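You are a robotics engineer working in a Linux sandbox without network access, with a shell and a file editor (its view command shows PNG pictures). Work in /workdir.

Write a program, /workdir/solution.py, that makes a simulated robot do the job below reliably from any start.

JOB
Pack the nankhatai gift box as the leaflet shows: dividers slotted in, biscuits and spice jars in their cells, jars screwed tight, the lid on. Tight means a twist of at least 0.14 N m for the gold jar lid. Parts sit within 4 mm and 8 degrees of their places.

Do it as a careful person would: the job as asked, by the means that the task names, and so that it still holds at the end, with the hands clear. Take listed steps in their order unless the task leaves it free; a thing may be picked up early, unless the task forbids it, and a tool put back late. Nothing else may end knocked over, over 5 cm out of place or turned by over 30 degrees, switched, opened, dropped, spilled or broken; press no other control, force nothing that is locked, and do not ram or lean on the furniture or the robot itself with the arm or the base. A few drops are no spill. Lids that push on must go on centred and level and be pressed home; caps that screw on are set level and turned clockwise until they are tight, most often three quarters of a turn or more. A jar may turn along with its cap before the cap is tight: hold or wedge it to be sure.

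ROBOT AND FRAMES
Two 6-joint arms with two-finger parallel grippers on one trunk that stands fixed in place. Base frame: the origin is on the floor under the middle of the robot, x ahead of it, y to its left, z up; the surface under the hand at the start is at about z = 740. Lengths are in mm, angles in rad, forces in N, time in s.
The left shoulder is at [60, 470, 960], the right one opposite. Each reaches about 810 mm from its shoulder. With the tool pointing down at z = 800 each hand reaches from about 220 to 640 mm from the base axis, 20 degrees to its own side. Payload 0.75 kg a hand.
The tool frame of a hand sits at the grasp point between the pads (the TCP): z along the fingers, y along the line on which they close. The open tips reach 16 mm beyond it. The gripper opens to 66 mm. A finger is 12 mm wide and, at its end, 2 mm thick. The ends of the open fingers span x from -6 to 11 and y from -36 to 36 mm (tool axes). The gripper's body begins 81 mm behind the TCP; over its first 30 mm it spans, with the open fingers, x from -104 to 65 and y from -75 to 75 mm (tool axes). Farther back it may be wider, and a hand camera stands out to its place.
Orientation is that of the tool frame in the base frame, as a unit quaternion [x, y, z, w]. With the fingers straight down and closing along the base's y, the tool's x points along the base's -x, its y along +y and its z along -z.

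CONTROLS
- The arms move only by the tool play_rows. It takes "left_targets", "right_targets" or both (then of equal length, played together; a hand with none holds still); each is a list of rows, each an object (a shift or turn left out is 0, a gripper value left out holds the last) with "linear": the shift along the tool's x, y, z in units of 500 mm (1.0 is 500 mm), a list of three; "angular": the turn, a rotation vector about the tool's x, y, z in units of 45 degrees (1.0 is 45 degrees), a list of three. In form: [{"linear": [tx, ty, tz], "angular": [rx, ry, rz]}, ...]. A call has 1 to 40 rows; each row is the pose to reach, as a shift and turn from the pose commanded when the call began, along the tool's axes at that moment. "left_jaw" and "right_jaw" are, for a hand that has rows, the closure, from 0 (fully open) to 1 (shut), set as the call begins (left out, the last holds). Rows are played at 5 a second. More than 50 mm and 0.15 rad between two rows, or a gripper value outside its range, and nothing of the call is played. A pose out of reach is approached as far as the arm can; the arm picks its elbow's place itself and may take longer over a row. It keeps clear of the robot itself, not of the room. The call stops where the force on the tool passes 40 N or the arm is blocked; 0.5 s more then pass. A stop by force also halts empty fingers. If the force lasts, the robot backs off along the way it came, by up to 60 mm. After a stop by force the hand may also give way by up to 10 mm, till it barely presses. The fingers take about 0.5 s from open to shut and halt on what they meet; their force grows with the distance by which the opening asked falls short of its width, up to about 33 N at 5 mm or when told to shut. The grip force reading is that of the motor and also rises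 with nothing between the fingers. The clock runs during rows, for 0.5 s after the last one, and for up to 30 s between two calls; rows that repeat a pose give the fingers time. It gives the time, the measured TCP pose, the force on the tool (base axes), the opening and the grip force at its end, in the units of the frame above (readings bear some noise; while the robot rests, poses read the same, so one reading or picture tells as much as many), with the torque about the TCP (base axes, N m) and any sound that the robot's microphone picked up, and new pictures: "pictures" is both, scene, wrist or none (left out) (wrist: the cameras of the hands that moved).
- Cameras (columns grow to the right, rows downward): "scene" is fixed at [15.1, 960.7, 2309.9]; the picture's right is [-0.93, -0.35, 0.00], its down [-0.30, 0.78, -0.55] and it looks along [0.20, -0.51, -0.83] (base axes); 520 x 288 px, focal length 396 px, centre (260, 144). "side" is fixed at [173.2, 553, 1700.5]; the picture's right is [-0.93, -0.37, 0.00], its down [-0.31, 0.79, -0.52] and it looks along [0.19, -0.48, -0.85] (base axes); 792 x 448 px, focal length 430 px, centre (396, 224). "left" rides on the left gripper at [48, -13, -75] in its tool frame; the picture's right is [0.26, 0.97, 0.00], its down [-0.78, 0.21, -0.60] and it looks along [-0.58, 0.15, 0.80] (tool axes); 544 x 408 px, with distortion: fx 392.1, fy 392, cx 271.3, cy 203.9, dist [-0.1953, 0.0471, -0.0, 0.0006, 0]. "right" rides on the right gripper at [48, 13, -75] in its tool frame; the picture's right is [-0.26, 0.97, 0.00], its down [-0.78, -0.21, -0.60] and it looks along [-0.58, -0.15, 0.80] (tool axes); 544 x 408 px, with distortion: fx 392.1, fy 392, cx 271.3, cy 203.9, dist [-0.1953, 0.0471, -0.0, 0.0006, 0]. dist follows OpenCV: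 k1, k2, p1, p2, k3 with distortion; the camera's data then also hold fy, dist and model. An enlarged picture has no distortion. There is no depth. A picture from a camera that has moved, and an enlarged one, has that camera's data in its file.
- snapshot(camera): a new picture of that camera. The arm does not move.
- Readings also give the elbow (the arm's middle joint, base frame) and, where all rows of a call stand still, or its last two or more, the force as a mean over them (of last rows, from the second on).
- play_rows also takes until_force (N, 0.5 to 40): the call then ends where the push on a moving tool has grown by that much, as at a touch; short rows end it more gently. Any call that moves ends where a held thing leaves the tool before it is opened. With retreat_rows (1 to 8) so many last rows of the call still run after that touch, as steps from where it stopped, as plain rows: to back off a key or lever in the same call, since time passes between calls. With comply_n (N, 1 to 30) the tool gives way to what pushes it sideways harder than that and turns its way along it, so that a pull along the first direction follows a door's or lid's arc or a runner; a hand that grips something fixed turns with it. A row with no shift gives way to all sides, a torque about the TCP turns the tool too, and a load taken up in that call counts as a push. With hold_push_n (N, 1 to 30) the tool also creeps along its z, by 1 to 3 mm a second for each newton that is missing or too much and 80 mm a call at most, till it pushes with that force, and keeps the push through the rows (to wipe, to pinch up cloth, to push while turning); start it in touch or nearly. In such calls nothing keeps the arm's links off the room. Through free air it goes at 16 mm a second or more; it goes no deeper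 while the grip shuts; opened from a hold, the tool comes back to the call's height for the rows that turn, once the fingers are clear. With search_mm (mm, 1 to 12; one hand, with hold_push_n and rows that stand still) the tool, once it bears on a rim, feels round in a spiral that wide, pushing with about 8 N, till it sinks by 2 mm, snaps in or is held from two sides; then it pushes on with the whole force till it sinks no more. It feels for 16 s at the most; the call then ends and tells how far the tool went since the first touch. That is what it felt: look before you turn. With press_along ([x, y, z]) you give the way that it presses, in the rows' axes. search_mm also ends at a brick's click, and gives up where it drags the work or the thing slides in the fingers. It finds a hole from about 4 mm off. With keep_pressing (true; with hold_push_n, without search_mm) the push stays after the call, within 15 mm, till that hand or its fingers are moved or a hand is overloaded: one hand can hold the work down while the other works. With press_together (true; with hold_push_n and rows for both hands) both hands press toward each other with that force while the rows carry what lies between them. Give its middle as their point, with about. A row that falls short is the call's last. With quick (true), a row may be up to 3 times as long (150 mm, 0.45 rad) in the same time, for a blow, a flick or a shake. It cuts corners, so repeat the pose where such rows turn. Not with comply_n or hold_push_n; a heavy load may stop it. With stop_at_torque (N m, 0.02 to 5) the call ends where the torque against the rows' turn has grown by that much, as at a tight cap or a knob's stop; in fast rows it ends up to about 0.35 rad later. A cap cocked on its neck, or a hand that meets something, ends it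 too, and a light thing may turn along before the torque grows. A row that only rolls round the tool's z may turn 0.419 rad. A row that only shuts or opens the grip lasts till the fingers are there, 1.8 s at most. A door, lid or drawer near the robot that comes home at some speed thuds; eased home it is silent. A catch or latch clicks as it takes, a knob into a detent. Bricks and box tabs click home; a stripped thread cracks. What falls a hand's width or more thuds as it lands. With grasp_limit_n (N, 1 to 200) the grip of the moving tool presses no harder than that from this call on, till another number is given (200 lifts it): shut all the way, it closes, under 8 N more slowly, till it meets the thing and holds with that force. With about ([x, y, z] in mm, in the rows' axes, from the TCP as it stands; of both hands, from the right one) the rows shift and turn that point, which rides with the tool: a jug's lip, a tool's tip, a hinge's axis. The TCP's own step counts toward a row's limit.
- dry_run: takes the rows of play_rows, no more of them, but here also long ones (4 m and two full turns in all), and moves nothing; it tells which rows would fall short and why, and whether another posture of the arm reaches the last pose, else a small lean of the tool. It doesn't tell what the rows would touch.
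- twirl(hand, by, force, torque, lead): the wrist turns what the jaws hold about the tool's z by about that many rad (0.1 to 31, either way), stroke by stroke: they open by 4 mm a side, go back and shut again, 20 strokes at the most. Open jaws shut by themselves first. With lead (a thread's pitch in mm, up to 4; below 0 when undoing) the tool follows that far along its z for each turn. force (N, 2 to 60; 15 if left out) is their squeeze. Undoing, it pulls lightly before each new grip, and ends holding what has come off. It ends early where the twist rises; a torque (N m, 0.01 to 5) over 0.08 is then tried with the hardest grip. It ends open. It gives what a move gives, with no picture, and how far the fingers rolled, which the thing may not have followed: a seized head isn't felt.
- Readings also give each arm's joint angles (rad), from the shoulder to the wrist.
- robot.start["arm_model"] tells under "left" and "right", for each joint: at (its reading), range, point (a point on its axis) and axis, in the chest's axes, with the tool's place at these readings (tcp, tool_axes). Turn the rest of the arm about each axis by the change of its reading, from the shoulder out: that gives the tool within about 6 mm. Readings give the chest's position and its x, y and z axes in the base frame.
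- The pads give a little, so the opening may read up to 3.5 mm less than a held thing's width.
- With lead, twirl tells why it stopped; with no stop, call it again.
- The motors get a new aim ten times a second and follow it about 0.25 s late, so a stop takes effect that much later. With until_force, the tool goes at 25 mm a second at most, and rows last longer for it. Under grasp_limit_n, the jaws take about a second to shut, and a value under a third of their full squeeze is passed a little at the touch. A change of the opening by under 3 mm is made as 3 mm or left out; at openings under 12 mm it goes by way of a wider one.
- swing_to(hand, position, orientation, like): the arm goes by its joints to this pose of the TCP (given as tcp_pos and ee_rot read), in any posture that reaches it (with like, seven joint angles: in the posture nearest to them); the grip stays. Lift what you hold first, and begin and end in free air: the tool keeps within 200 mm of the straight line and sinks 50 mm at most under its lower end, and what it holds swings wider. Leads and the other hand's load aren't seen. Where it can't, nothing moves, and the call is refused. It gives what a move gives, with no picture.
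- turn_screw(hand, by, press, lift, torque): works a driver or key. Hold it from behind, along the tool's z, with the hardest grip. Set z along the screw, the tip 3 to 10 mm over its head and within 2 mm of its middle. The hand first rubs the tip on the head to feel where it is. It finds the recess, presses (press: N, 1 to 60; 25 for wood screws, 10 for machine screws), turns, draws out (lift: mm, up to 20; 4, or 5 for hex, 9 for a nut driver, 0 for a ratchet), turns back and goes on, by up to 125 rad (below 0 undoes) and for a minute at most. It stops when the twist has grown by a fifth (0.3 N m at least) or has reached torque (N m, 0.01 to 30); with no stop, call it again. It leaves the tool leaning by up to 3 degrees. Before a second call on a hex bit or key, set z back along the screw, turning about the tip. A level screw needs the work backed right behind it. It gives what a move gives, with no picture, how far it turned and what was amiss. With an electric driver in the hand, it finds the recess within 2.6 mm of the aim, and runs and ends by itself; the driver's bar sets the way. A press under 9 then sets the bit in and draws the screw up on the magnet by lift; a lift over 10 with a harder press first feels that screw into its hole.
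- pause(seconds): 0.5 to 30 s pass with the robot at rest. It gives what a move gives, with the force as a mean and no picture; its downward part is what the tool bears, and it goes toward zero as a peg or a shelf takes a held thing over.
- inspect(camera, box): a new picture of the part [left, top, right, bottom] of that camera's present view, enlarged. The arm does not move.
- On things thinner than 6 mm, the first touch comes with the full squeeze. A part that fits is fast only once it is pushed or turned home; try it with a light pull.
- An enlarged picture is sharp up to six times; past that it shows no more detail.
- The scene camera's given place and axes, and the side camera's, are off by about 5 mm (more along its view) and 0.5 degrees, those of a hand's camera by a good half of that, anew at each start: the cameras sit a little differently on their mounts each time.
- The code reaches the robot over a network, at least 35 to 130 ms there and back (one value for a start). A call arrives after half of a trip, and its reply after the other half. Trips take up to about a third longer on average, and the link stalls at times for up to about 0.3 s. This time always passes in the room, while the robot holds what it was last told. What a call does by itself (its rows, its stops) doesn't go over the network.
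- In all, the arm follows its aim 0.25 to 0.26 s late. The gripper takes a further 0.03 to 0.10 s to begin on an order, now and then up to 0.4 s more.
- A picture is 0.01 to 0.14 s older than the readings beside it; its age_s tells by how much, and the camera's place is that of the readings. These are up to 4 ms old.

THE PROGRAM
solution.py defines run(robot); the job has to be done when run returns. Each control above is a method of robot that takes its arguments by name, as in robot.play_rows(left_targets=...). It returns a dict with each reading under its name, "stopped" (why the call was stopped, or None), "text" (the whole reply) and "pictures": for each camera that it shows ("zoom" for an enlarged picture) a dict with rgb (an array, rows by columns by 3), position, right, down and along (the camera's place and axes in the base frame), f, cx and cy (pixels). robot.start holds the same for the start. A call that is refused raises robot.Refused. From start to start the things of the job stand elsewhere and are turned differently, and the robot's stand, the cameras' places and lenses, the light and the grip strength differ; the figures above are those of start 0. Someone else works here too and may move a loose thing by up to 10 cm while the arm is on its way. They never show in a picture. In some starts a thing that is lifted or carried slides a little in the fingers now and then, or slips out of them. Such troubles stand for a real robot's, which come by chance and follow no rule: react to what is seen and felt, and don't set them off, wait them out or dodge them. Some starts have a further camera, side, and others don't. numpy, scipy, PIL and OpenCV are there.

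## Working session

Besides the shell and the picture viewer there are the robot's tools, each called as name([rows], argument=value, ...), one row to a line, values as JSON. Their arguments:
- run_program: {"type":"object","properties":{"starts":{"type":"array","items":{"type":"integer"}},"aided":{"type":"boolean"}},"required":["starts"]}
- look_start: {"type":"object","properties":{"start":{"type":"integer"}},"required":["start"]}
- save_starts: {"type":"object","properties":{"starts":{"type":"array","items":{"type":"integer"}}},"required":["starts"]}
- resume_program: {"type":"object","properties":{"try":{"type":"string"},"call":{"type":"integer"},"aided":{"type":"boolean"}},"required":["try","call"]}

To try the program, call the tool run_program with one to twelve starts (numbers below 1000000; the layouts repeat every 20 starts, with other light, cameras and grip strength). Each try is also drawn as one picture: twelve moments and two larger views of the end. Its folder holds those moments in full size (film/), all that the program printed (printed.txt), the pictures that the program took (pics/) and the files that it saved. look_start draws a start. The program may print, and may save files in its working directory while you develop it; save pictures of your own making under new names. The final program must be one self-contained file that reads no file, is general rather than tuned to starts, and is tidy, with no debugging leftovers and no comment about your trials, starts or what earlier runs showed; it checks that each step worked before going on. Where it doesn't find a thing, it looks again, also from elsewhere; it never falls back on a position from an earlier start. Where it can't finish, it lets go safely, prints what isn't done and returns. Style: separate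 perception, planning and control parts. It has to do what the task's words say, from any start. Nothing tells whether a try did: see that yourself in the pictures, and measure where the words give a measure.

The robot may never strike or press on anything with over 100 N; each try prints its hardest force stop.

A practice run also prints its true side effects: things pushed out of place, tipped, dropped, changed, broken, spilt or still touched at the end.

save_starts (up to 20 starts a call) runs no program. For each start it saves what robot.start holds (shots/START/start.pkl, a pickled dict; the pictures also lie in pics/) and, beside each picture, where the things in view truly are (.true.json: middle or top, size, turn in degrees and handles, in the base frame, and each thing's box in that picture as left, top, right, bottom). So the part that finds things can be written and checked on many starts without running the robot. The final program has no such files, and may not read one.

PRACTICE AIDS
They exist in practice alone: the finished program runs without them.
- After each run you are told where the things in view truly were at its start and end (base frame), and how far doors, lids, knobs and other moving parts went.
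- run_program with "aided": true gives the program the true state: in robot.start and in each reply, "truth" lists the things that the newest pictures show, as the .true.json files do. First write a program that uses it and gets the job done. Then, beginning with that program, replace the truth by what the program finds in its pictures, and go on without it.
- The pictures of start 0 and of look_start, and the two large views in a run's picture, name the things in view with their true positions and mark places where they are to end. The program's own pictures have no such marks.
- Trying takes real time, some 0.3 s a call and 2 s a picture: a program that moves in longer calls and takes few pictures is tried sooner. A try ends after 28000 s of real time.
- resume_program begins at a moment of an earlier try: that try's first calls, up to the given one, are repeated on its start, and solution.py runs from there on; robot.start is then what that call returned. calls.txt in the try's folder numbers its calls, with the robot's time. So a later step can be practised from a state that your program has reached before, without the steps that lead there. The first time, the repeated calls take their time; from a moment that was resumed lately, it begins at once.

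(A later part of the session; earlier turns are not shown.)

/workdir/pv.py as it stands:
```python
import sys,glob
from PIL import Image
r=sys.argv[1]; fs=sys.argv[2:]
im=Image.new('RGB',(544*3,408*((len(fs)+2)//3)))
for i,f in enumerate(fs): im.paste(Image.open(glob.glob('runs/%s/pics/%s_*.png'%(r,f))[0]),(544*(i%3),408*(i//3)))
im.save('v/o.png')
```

View /workdir/runs/062_start441/film.png

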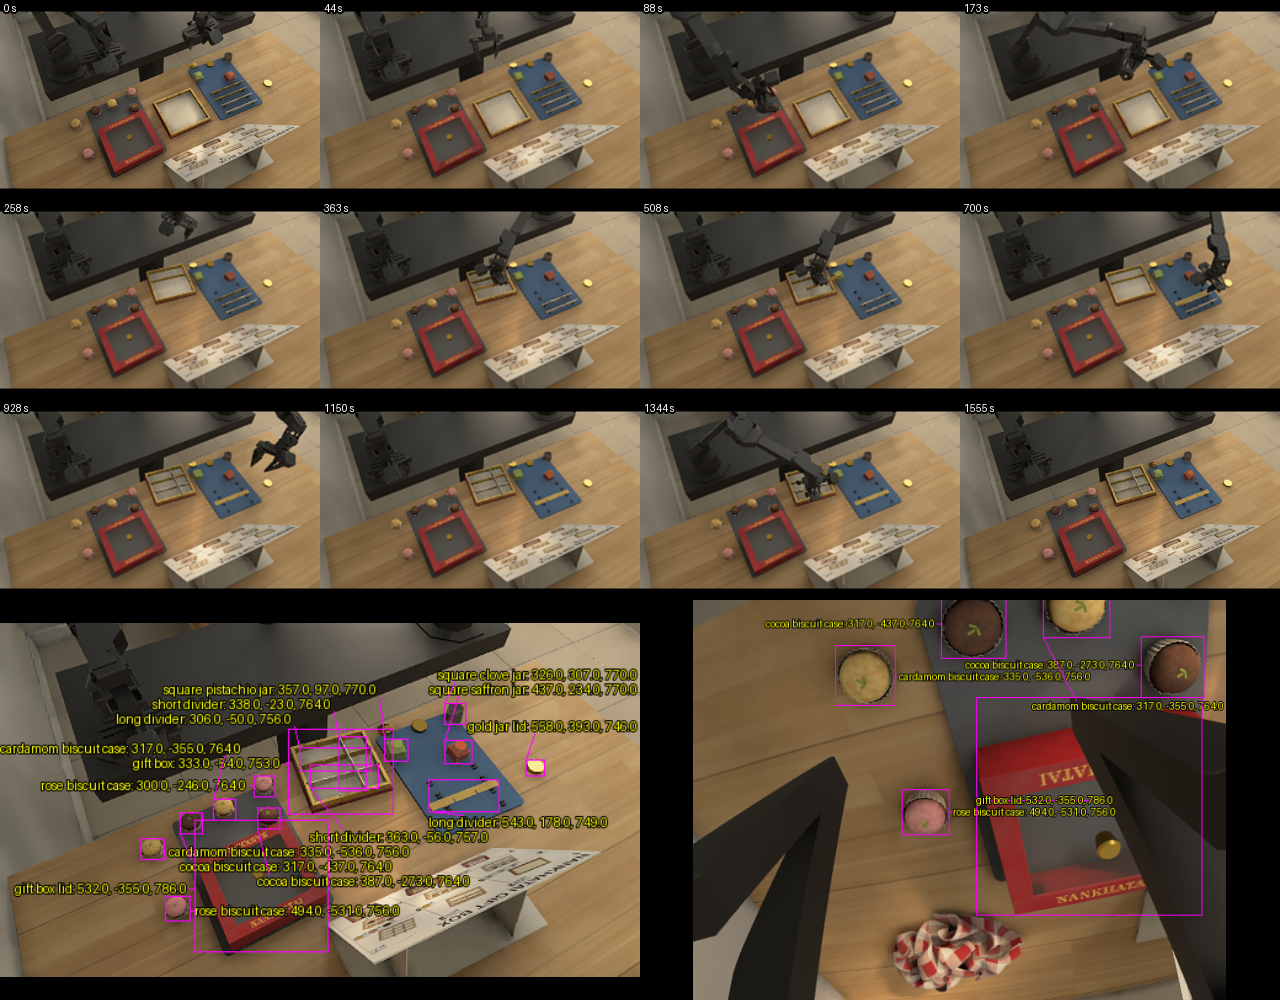

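```bash
cd /workdir && head -c 1500 runs/062_start441/calls.txt; echo; wc -l runs/062_start441/calls.txt; awk '{print substr($0,1,150)}' runs/062_start441/calls.txt | sed -n '100,260p'
```

```text
1 1.6 s play_rows
2 4.0 s play_rows
3 4.0 s snapshot
4 8.5 s play_rows
5 8.6 s snapshot
6 11.1 s play_rows
7 11.2 s snapshot
8 13.7 s play_rows
9 13.8 s snapshot
10 16.8 s play_rows
11 16.9 s snapshot
12 20.9 s play_rows
13 20.9 s snapshot
14 25.1 s play_rows
15 25.2 s snapshot
16 30.6 s play_rows
17 30.7 s snapshot
18 34.9 s play_rows
19 35.0 s snapshot
20 38.3 s play_rows
21 38.3 s snapshot
22 43.9 s play_rows
23 44.0 s snapshot
24 50.7 s play_rows
25 53.5 s play_rows
26 53.5 s snapshot
27 55.8 s play_rows
28 55.9 s snapshot
29 57.7 s play_rows
30 57.8 s snapshot
31 60.0 s play_rows
32 60.0 s snapshot
33 65.4 s play_rows
34 65.4 s snapshot
35 68.8 s play_rows
36 68.8 s snapshot
37 74.6 s play_rows
38 74.7 s snapshot
39 78.8 s play_rows
40 78.8 s snapshot
41 82.3 s play_rows
42 82.4 s snapshot
43 88.4 s play_rows
44 88.5 s snapshot
45 93.4 s play_rows
46 97.8 s play_rows
47 97.8 s snapshot
48 102.1 s play_rows
49 102.2 s snapshot
50 103.8 s play_rows
51 103.8 s snapshot
52 105.3 s play_rows
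53 105.3 s snapshot
54 107.3 s play_rows
55 107.4 s snapshot
56 109.0 s play_rows
57 109.1 s snapshot
58 110.9 s play_rows
59 110.9 s snapshot
60 113.1 s play_rows
61 113.2 s snapshot
62 115.0 s play_rows
63 115.1 s snapshot
64 116.9 s play_rows
65 117.0 s snapshot
66 120.0 s play_rows
67 123.7 s play_rows
68 123.8 s snapshot
69 125.4 s play_rows
70 125.5 s snapshot
71 127.0 s play_rows
72 127.1 s snapshot
73 129.1 s play_rows
74 129.2 s snapshot
75 130.8 s play_rows
76 130.8 s snapshot
7
761 runs/062_start441/calls.txt
100 206.0 s play_rows
101 206.1 s snapshot
102 216.4 s play_rows
103 216.5 s snapshot
104 217.7 s play_rows
105 219.1 s play_rows
106 220.1 s play_rows
107 221.6 s play_rows
108 225.6 s play_rows
109 225.7 s snapshot
110 231.3 s play_rows
111 234.6 s play_rows
112 234.7 s snapshot
113 238.2 s play_rows
114 243.6 s play_rows
115 243.7 s snapshot
116 245.1 s play_rows
117 246.1 s play_rows
118 247.1 s play_rows
119 248.4 s play_rows
120 249.8 s play_rows
121 250.9 s play_rows
122 252.1 s play_rows
123 253.1 s play_rows
124 254.1 s play_rows
125 255.6 s play_rows
126 257.9 s play_rows
127 257.9 s snapshot
128 275.0 s play_rows
129 275.1 s snapshot
130 284.2 s play_rows
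131 284.3 s snapshot
132 285.5 s play_rows
133 286.9 s play_rows
134 287.9 s play_rows
135 289.4 s play_rows
136 293.2 s play_rows
137 293.3 s snapshot
138 295.0 s play_rows
139 295.9 s play_rows
140 296.9 s play_rows
141 298.5 s play_rows
142 300.1 s play_rows
143 304.2 s play_rows
144 305.6 s play_rows
145 306.6 s play_rows
146 308.1 s play_rows
147 309.9 s play_rows
148 310.0 s snapshot
149 311.7 s play_rows
150 313.2 s play_rows
151 314.8 s play_rows
152 319.0 s play_rows
153 320.4 s play_rows
154 321.3 s play_rows
155 322.9 s play_rows
156 324.7 s play_rows
157 324.8 s snapshot
158 326.4 s play_rows
159 327.4 s play_rows
160 328.4 s play_rows
161 330.0 s play_rows
162 331.5 s play_rows
163 335.7 s play_rows
164 337.1 s play_rows
165 338.0 s play_rows
166 339.6 s play_rows
167 341.4 s play_rows
168 341.5 s snapshot
169 343.1 s play_rows
170 344.1 s play_rows
171 345.1 s play_rows
172 346.9 s play_rows
173 348.2 s play_rows
174 352.4 s play_rows
175 353.8 s play_rows
176 354.8 s play_rows
177 356.4 s play_rows
178 358.4 s play_rows
179 358.5 s snapshot
180 360.1 s play_rows
181 361.1 s play_rows
182 362.7 s play_rows
183 364.2 s play_rows
184 368.4 s play_rows
185 369.9 s play_rows
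186 370.8 s play_rows
187 372.4 s play_rows
188 374.3 s play_rows
189 374.4 s snapshot
190 376.1 s play_rows
191 377.6 s play_rows
192 379.0 s play_rows
193 383.2 s play_rows
194 384.5 s play_rows
195 385.5 s play_rows
196 387.1 s play_rows
197 388.0 s play_rows
198 392.0 s play_rows
199 393.8 s play_rows
200 394.8 s play_rows
201 395.8 s play_rows
202 397.1 s play_rows
203 401.3 s play_rows
204 402.3 s play_rows
205 403.2 s play_rows
206 404.8 s play_rows
207 405.8 s play_rows
208 406.5 s play_rows
209 411.2 s play_rows
210 414.6 s play_rows
211 414.6 s snapshot
212 431.7 s play_rows
213 434.9 s play_rows
214 435.0 s snapshot
215 437.0 s play_rows
216 437.1 s snapshot
217 438.4 s play_rows
218 439.1 s play_rows
219 440.1 s play_rows
220 440.9 s play_rows
221 444.5 s play_rows
222 447.9 s play_rows
223 448.0 s snapshot
224 451.5 s play_rows
225 454.5 s play_rows
226 454.6 s snapshot
227 456.4 s play_rows
228 456.5 s snapshot
229 459.0 s play_rows
230 459.1 s snapshot
231 479.7 s play_rows
232 479.7 s snapshot
233 487.9 s play_rows
234 488.0 s snapshot
235 490.4 s play_rows
236 491.8 s play_rows
237 492.8 s play_rows
238 494.4 s play_rows
239 497.7 s play_rows
240 497.8 s snapshot
241 499.5 s play_rows
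242 500.4 s play_rows
243 502.0 s play_rows
244 503.7 s play_rows
245 507.9 s play_rows
246 509.4 s play_rows
247 510.4 s play_rows
248 512.0 s play_rows
249 513.8 s play_rows
250 513.8 s snapshot
251 515.5 s play_rows
252 517.1 s play_rows
253 518.6 s play_rows
254 522.8 s play_rows
255 524.2 s play_rows
256 525.1 s play_rows
257 526.7 s play_rows
258 528.5 s play_rows
259 528.6 s snapshot
260 534.0 s play_rows
```

```bash
cd /workdir && cat src/h_arm.py src/dev.py; ls runs/062_start441/pics | grep png | head -120 | tr '\n' ' '
```

```text
# =============================================================================
# Control: one arm
# =============================================================================

class Trouble(Exception):
    """Something is not as it should be, so the step has to be begun anew."""


class Blocked(Trouble):
    """The force on a hand has passed its limit."""


@dataclass
class Load:
    thing: Thing
    grip: Grip
    hold: np.ndarray    # the tool's pose on the thing
    origin: np.ndarray  # where the thing was taken from


class Arm:
    """Moves one hand to true poses, making up for the sag and the friction of its joints."""
    OPEN = 66.0
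    STICKINESS = 0.8
    STIFFNESS = np.array([180, 180, 180, 20, 20, 7])
    REVERSAL = np.array([0.7, 0.7, 1.5, 2, 2, 2]) / 1000

    def __init__(self, robot, side):
        self.robot, self.side, self.other = robot, side, None
        self.kinematics = Kinematics(robot.start, side)
        self.load = None
        self.read(robot.start)
        self.model = HandModel(self.kinematics, self.reading, robot.start["pictures"][side])
        self.rest = pose((300, 450 * np.sign(self.kinematics.shoulder[1]), 1000), TOOL_DOWN)
        self.cast = np.zeros(3, np.float32)
        self.drag = np.zeros(6)
        self.command = self.joints + self.lag(self.joints, self.drag)

    def read(self, reply):
        self.reading = pose(reply[self.side + "_tcp_pos"],
                            Rotation.from_quat(reply[self.side + "_ee_rot"]).as_matrix())
        self.joints = self.kinematics.inverse(self.reading)
        self.gap = reply[self.side + "_finger_gap"]
        self.torque = np.array(reply[self.side + "_torque"])
        if self.load:
            self.load.thing.pose = self.tool @ inverse(self.load.hold)

    def call(self, targets, opening=None, **options):
        options[self.side + "_targets"] = [{"linear": (step[:3, 3] / 500).tolist(),
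                                            "angular": (rotvec(step) / (np.pi / 4)).tolist()} for step in targets]
        if opening is not None:
            options[self.side + "_jaw"] = float(np.clip(1 - opening / self.OPEN, 0, 1))
        try:
            reply = self.robot.play_rows(**options)
        except self.robot.Refused as refusal:
            raise Trouble(f"the {self.side} arm refused to move: {refusal}") from refusal
        self.read(reply)
        self.other.read(reply)
        if reply["stopped"]:
            self.command = self.joints.copy()
            raise (Blocked if "force" in reply["stopped"] else Trouble)(reply["stopped"])

    @property
    def tool(self):
        return self.model.tool(self.joints)

    def lag(self, q, drag):
        """Command less reading for each joint; drag is +1 or -1 by the way that it last moved."""
        upper, fore = np.sin(q[1] + self.kinematics.crank), np.sin(q[1] + q[2])
        hand = 0.2 * (fore * np.cos(q[4]) + np.cos(q[1] + q[2]) * np.sin(q[4]) * np.cos(q[3]))
        sag = np.array([0, -14 * upper - 12 * fore - 29 * hand, -7 * fore + 4 * hand, 0, -13 * hand, 0])
        friction = np.array([2.2, 8 + 9 * abs(upper) + 5 * hand, 5.4, 2.8, 3.2, 2.2])
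        return (sag + drag * friction * self.STICKINESS) / 1000

    def play(self, commands, opening=None, hold=1):
        """Sends joint commands as rows."""
        rows = [self.command]
        for command in commands:
            rows += sweep(self.kinematics, rows[-1], command, 46.0, 0.14)
        rows = np.array(rows[1:] + rows[-1:] * hold)
        for part in np.array_split(rows, np.ceil(len(rows) / 40)):
            self.call(inverse(self.kinematics.forward(self.command)) @ self.kinematics.forward(part), opening)
            self.command = part[-1]

    def follow(self, path, touch=False, **options):
        """Plays a path of joint angles. With touch, a lag at its end counts as contact, not as drift."""
        before, commands = self.joints, []
        for previous, q in zip([self.joints] + path, path):
            self.drag = np.clip(self.drag + (q - previous) / self.REVERSAL, -1, 1)
            commands.append(q + self.lag(q, self.drag))
        self.play(commands, **options)
        if not touch:
            self.settle(before)

    def settle(self, before):
        """Takes the arm's place in free air as the new base of the friction model."""
        sag = self.lag(self.joints, 0)
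        held = np.clip((self.command - self.joints - sag) / (self.lag(self.joints, 1) - sag), -1, 1)
        self.drag = np.where(abs(self.joints - before) > 0.003, self.drag, held)
        self.command = self.joints + self.lag(self.joints, self.drag)

    def move(self, target, step=8.0, **options):
        self.follow(line(self.model, self.tool, target, step), **options)

    def reach(self, target):
        """Moves to the target, and once more if the hand has come to rest beside it, unless something bears it."""
        for _ in range(3):
            before = self.joints
            self.move(target, step=5, touch=True)
            miss = (self.tool - target)[:3, 3]
            if miss[2] > 7:
                break
            self.settle(before)
            if norm(miss * [1, 1, 0.4]) < 1.1:
                break

    def wiggle(self, target):
        """Circles round the target, so that an edge that has caught can find its way."""
        ways = np.vstack([1.2 * RADIAL[::6], 2.2 * RADIAL[::6], [0 * EX]])
        self.follow(list(self.model.joints(shifted(target, ways))), touch=True)

    def rise(self, height):
        self.move(shifted(self.tool, height * EZ), step=6.0)

    def press(self, target, force, roll=0.0):
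        """Bears down on what the hand touches, straight over the target, and rolls the wrist on by this much."""
        over = shifted(target, (self.tool - target)[2, 3] * EZ)
        q, lower = self.model.joints(shifted(over, np.outer([0, -3], EZ)))
        self.drag = np.clip(self.drag + (lower - q) / self.REVERSAL, -1, 1)
        heights = self.kinematics.forward(q + 1e-3 * np.eye(7, 6))[:, 2, 3]
        command = q + self.lag(q, self.drag) - force * (heights[:6] - heights[6]) / self.STIFFNESS
        self.play([np.r_[command[:5], self.command[5] + roll]], hold=2)

    def relax(self):
        """Stops pushing, so that the hand won't spring away when it lets go."""
        self.drag = np.zeros(6)
        self.play([self.joints + self.lag(self.joints, 0)])

    def shut(self, grip):
        self.call([np.eye(4)], 0, grasp_limit_n=grip.force)
        if not self.holds(grip):
            raise Trouble(f"the {self.side} hand has shut to {self.gap} mm instead of {grip.width} mm")

    def holds(self, grip):
        return max(grip.width - 4.5, 0.3 * grip.width) < self.gap < grip.width + 2

    def open(self, opening):
        self.load = None
        self.call([np.eye(4)], opening)

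    def picture(self):
        shot = self.robot.snapshot(camera=self.side)["pictures"][self.side]
        picture = Picture(shot, self.tool @ self.model.mount, self.cast)
        for sign in (-1, 1):
            picture.hide(apply(self.tool, finger_points(self.gap, sign)))
        return picture

    def twist(self):
        """The clockwise torque that the wrist puts on what it holds, beyond its own friction."""
        return (self.STIFFNESS[5] * (self.command[5] - self.joints[5] - 0.008) + self.torque[2] - 0.03) / 2


# ---- development aids
import pickle, time, os, sys, builtins, functools
np.set_printoptions(precision=1,suppress=True,linewidth=200)
def fmt(d): return '['+' '.join('%.1f'%v for v in np.r_[d[:3],d[3:]/DEG])+']'
class D: steps=0; dz=np.zeros(3); truth=None; n=0; f=None; last=None; tag=[]; fits=[]; npic=0; t=0
_print=print
def log(*a): D.log.write(' '.join(str(x) for x in a)+'\n'); D.log.flush()
def print(*a): _print(*a); log('***',*a)
class Log:
    def __init__(s,robot): s._r=robot; s.start=robot.start; s.Refused=robot.Refused
    def __getattr__(s,n):
        def f(**kw):
            r=getattr(s._r,n)(**kw); D.n+=1; D.t=r.get('t',D.t)
            if 't' in r: D.last=r
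            if 'truth' in r: D.truth=r['truth']
            extra=[l for l in r['text'].split('\n') if not l.startswith(('left_','right_','t:','chest','pictures','truth','taken','left joints','right joints'))]
            extra=[l for l in extra if not l.startswith('stops so far')]
            if r['stopped'] or extra: log('   !!',D.n,r['stopped'],extra)
            return r
        return f
def _named():
    g={k:v for k,v in globals().items() if isinstance(v,(Kind,Shape,Grip,type)) and getattr(v,'__module__',None)==Kind.__module__}
    g.update({'STEP%d'%i:s for i,s in enumerate(STEPS)}); g.update({'FALLEN%d'%i:s for i,s in enumerate(sum(FALLEN.values(),[]))}); g.update({'FGRIP%d'%i:GRIPS[s] for i,s in enumerate(sum(FALLEN.values(),[]))}); return g
def dumps(o):
    import io; names={id(v):k for k,v in _named().items()}; f=io.BytesIO()
    p=type('P',(pickle.Pickler,),{'persistent_id':lambda s,o:'robot' if isinstance(o,Log) else names.get(id(o))})(f); p.dump(o); return f.getvalue()
def loads(b,robot=None):
    import io; g=_named(); g['robot']=robot
    return type('U',(pickle.Unpickler,),{'persistent_load':lambda s,p:g[p]})(io.BytesIO(b)).load()
def wrap(owner,name,after=None,before=None):
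    raw=owner[name] if isinstance(owner,dict) else owner.__dict__[name]; static=isinstance(raw,staticmethod); fn=raw.__func__ if static else raw
    def w(*a,**k):
        D.tag.append(name)
        try:
            b=before(*a,**k) if before else None
            r=fn(*a,**k)
        finally: D.tag.pop()
        if after: after(r,b,*a,**k)
        return r
    if isinstance(owner,dict): owner[name]=w
    else: setattr(owner,name,staticmethod(w) if static else w)
G=globals()
def _pic(p,_,arm):
    D.npic+=1; q=dict(rgb=cv2.imencode('.jpg',p.rgb.astype(np.uint8),[1,97,cv2.IMWRITE_JPEG_SAMPLING_FACTOR,cv2.IMWRITE_JPEG_SAMPLING_FACTOR_444])[1].tobytes(),f=p.focal[0],fy=p.focal[1],cx=p.centre[0]+.5,cy=p.centre[1]+.5,dist=p.dist)
    pickle.dump((D.npic,'/'.join(D.tag),arm.side,q,p.camera,arm.cast.copy(),arm.tool,arm.gap,dumps((D.packer.scene,arm.load))),D.f); D.f.flush()
    if D.truth: pickle.dump((D.npic,D.truth),D.tf); D.tf.flush()
D.all=[]
def _fit(r,*a,**k): D.all.append(r); D.fit=r
def fs(): return '%d/%d'%(D.fit.matched,D.fit.seen)
def install():
    Packer.PATIENCE=10
    work=Packer.work
    def _work(s):
        try: work(s)
        except Exception:
            import traceback; D.steps>LIMIT or print(traceback.format_exc()); raise
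    Packer.work=_work
    wrap(Arm,'picture',_pic); wrap(G,'fit_outline',_fit)
    for n in ('look_closely','find_box','measure','check_box','grasp','lift','nudge','put','line_up','survey','follow_traces','recover','tighten','hand_over','approach'): wrap(Scout if n in Scout.__dict__ else Packer,n)
    wrap(G,'fit_box',lambda r,*a: setattr(D,'fit',r or D.fit))
    wrap(Scout,'sight_box',lambda r,_,s,arm,c,v: log('  p%d sight'%D.npic,arm.side,fs(),r is not None,'cost %.0f'%c.cost))
    wrap(G,'search_box',lambda r,*a: log('  p%d search_box'%D.npic,r and ('%d/%d'%(r.matched,r.seen),r.pose[:3,3],round(yaw_of(r.pose)/DEG))))
    wrap(G,'fit_resting',lambda r,_,ps,shape,spot,*a: 'take_stock' in D.tag or log('  p%d resting%s %d/%d'%(D.npic,'*'*shape.is_fallen,r.matched,r.seen),fmt(difference(r.pose@pose(shape.middle*EZ),spot)),'z %.1f'%r.pose[2,3]))
    wrap(Scene,'take_stock',lambda r,b,s,*p: log('  p%d stock'%D.npic,[(t.kind.name[:6]+'*'*t.shape.is_fallen,*t.pose[:3,3].round().astype(int).tolist(),round(tilt_of(t.pose)/DEG)) for t in s.things if t not in b],'missing',[k.name for k in KINDS if s.missing(k)]),lambda s,*p:list(s.things))
    wrap(Scene,'refit_box',lambda r,b,s,*a,**k: log('  p%d box'%D.npic,fs(),'w%.2f'%D.fit.weakest,fmt(difference(D.fit.pose,b)),'' if r else 'BAD'),lambda s,*a,**k:s.box)
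    def _refit(r,b,s,t,*a):
        f='%d/%d'%(r.matched,r.seen); bad='' if t.shape.is_clear(r) else 'BAD'
        if t.packed:
            at=inverse(s.box)@(r.pose if bad else t.pose); d=min((difference(at,p) for p in s.place_for(t.packed)@t.shape.alike),key=lambda d:norm(d[3:]))
            log('    p%d in box'%D.npic,t.kind.name,f,fmt(d),'moved',(r.pose-b)[:2,3],bad,'' if s.is_in_place(t) else 'OFF')
        else: log('  p%d refit'%D.npic,t.kind.name,f,fmt(difference(r.pose if bad else t.pose,b)),bad)
    wrap(Scene,'refit',_refit,lambda s,t,*a:t.pose)
    wrap(G,'refit_hold',lambda r,_,p,tool,shape,hold: log('  p%d held'%D.npic,*['%d/%d'%(f.matched,f.seen) for f in D.all],fmt(difference(inverse(r),inverse(hold))),'BAD' if r is hold else ''),lambda *a: D.all.clear())
    wrap(Arm,'move',lambda r,_,arm,T,*a,**k: set(D.tag)&{'lower','grasp','lift','nudge','tighten','slide_box','hand_over'} and log('     move c%d'%D.n,fmt(difference(arm.tool,T)),'e%.2f'%arm.joints[2],'tilt %.0f'%(tilt_of(T)/DEG),'gap',arm.gap))
    def _press(r,b,arm,T,f,roll=0):
        if roll: D.dz=(arm.tool-T)[:3,3]; D.gap=arm.gap
        else: log('     press',f,fmt(difference(arm.tool,T)),D.last[arm.side+'_ft_force'])
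    wrap(Arm,'press',_press)
    def _follow(r,b,arm,path,touch=False,**k): D.ff.append((arm.side,'/'.join(D.tag),touch,arm.load and arm.load.thing.kind.name,b,np.array(path[-3:]),D.cmd,D.drag,arm.joints.copy()))
    def _play(r,b,arm,*a,**k): D.cmd,D.drag=arm.command.copy(),arm.drag.copy()
    D.ff=[]; wrap(Arm,'play',_play); wrap(Arm,'follow',_follow,lambda arm,*a,**k:(arm.joints.copy(),arm.command.copy(),arm.drag.copy()))
    wrap(Arm,'wiggle',lambda r,b,arm,T: log('     wiggle',fmt(difference(arm.tool,T))))
    wrap(Arm,'shut',lambda r,b,arm,g: log('     shut c%d'%D.n,arm.gap,fmt(difference(arm.tool,b))),lambda arm,g:arm.tool)
    wrap(Arm,'twist',lambda r,_,arm: D.fits.append('%.0f'%(r*100)))
    def _stroke(r,b,s,arm,axis): log('     stroke',r,D.dz,'q%.2f'%arm.joints[5],'gap',arm.gap,':',' '.join(D.fits)); D.fits.clear()
    wrap(Packer,'stroke',_stroke)
    wrap(Packer,'lower',lambda r,_,arm,place: log('  lower %.1f'%r,fmt(difference(arm.tool@inverse(arm.load.hold),place))))
    wrap(Packer,'slide_box',None,lambda s,arm,sl: log('SLIDE',arm.side,sl.path[0][:2,3],round(yaw_of(sl.path[0])/DEG),'->',sl.path[-1][:2,3],round(yaw_of(sl.path[-1])/DEG),len(sl.path)))
    def _do(s,step):
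        D.steps=getattr(D,'steps',0)+1
        if D.steps>LIMIT: raise RuntimeError('limit')
        pickle.dump((D.n,D.npic,dumps(s)),D.ck); D.ck.flush(); log('STEP',STEPS.index(step),step.name,'call',D.n,'t %.0f'%D.t,'real %.0f'%(time.time()-D.t0))
    wrap(Packer,'do',None,_do)
    wrap(Scout,'locate',None,lambda s,arm,t: log('  locate',arm.side,t.kind.name,t.pose[:3,3]))
    wrap(G,'best_fit',lambda r,_,ps,o,g,*a: 'approach' in D.tag and log('  p%d offered %d/%d'%(D.npic,r.matched,r.seen),fmt(difference(r.pose,g[0]))))
    wrap(G,'plan_handover',lambda r,_,g,t,sc,l: log('  HANDOVER',r and (r[0][:3,3],'z',(r[0][:3,2]*100).round(),'q',g.joints(r[0]),'taker',t.joints(r[0]@inverse(l.hold)@l.thing.shape.standing@r[1]))))
    def _init(r,_,s,robot):
        D.packer=s
        if RESUME:
            f=open('/workdir/runs/%s/ck.pkl'%RESUME[0],'rb')
            while D.n!=RESUME[1]: D.n,D.npic,b=pickle.load(f)
            s.__dict__.update(loads(b,robot).__dict__); s.scene.__dict__.setdefault('upset',set()); s.scene.__dict__.setdefault('hand',[]); s.explore=lambda:None; del s.__dict__['explore']; Scout.explore=lambda s:None
    wrap(Scout,'__init__',_init)
LIMIT=999
RESUME=None
_run=run
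def run(robot):
    D.f=open('pics.pkl','wb'); D.ck=open('ck.pkl','wb'); D.tf=open('truth.pkl','wb'); D.log=open('dev.txt','w'); D.t0=time.time(); install()
    if RESUME:
        st=pickle.load(open('/workdir/shots/0/start.pkl','rb')); robot.start.setdefault('arm_model',st['arm_model']); robot.start['pictures']=st['pictures']
    try: _run(Log(robot))
    finally: pickle.dump(D.ff,open('ff.pkl','wb'))
    log('END calls',D.n,'pics',D.npic,'t %.0f'%D.t,'real %.0f'%(time.time()-D.t0))
000_left.png 000_right.png 000_scene.png 000_side.png 003_left.png 006_left.png 008_left.png 011_left.png 013_left.png 016_left.png 018_left.png 021_left.png 023_left.png 026_left.png 029_left.png 033_right.png 036_right.png 038_right.png 040_right.png 043_right.png 045_right.png 048_right.png 050_right.png 053_right.png 056_right.png 060_left.png 062_left.png 065_left.png 067_left.png 069_left.png 071_left.png 074_left.png 076_left.png 078_left.png 081_left.png 085_right.png 087_right.png 089_right.png 091_right.png 094_right.png 096_right.png 098_right.png 100_right.png 103_right.png 105_right.png 108_right.png 110_right.png 119_right.png 123_left.png 126_left.png 132_left.png 136_right.png 140_left.png 153_left.png 156_left.png 158_left.png 165_left.png 177_left.png 186_left.png 198_left.png 210_left.png 221_left.png 245_right.png 249_left.png 251_left.png 258_right.png 262_left.png 264_left.png 266_left.png 269_left.png 271_left.png 277_left.png 288_left.png 297_left.png 301_right.png 304_left.png 314_left.png 326_left.png 335_left.png 358_right.png 361_left.png 363_left.png 366_left.png 377_right.png 380_left.png 382_left.png 385_left.png 387_left.png 393_left.png 405_left.png 408_left.png 410_left.png 417_right.png 420_left.png 422_left.png 424_left.png 426_left.png 429_left.png 435_left.png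 447_left.png 454_right.png 458_left.png 460_left.png 462_left.png 469_right.png 472_left.png 474_left.png 476_left.png 484_right.png 487_left.png 489_left.png 491_left.png 498_right.png 501_left.png 503_left.png 506_left.png 513_right.png 516_left.png 518_left.png 520_left.png 
```

```bash
cd /workdir && python3 pv.py 062_start441 132 140 153 165 177 186 198 210 221
```

```text
(no output)
```

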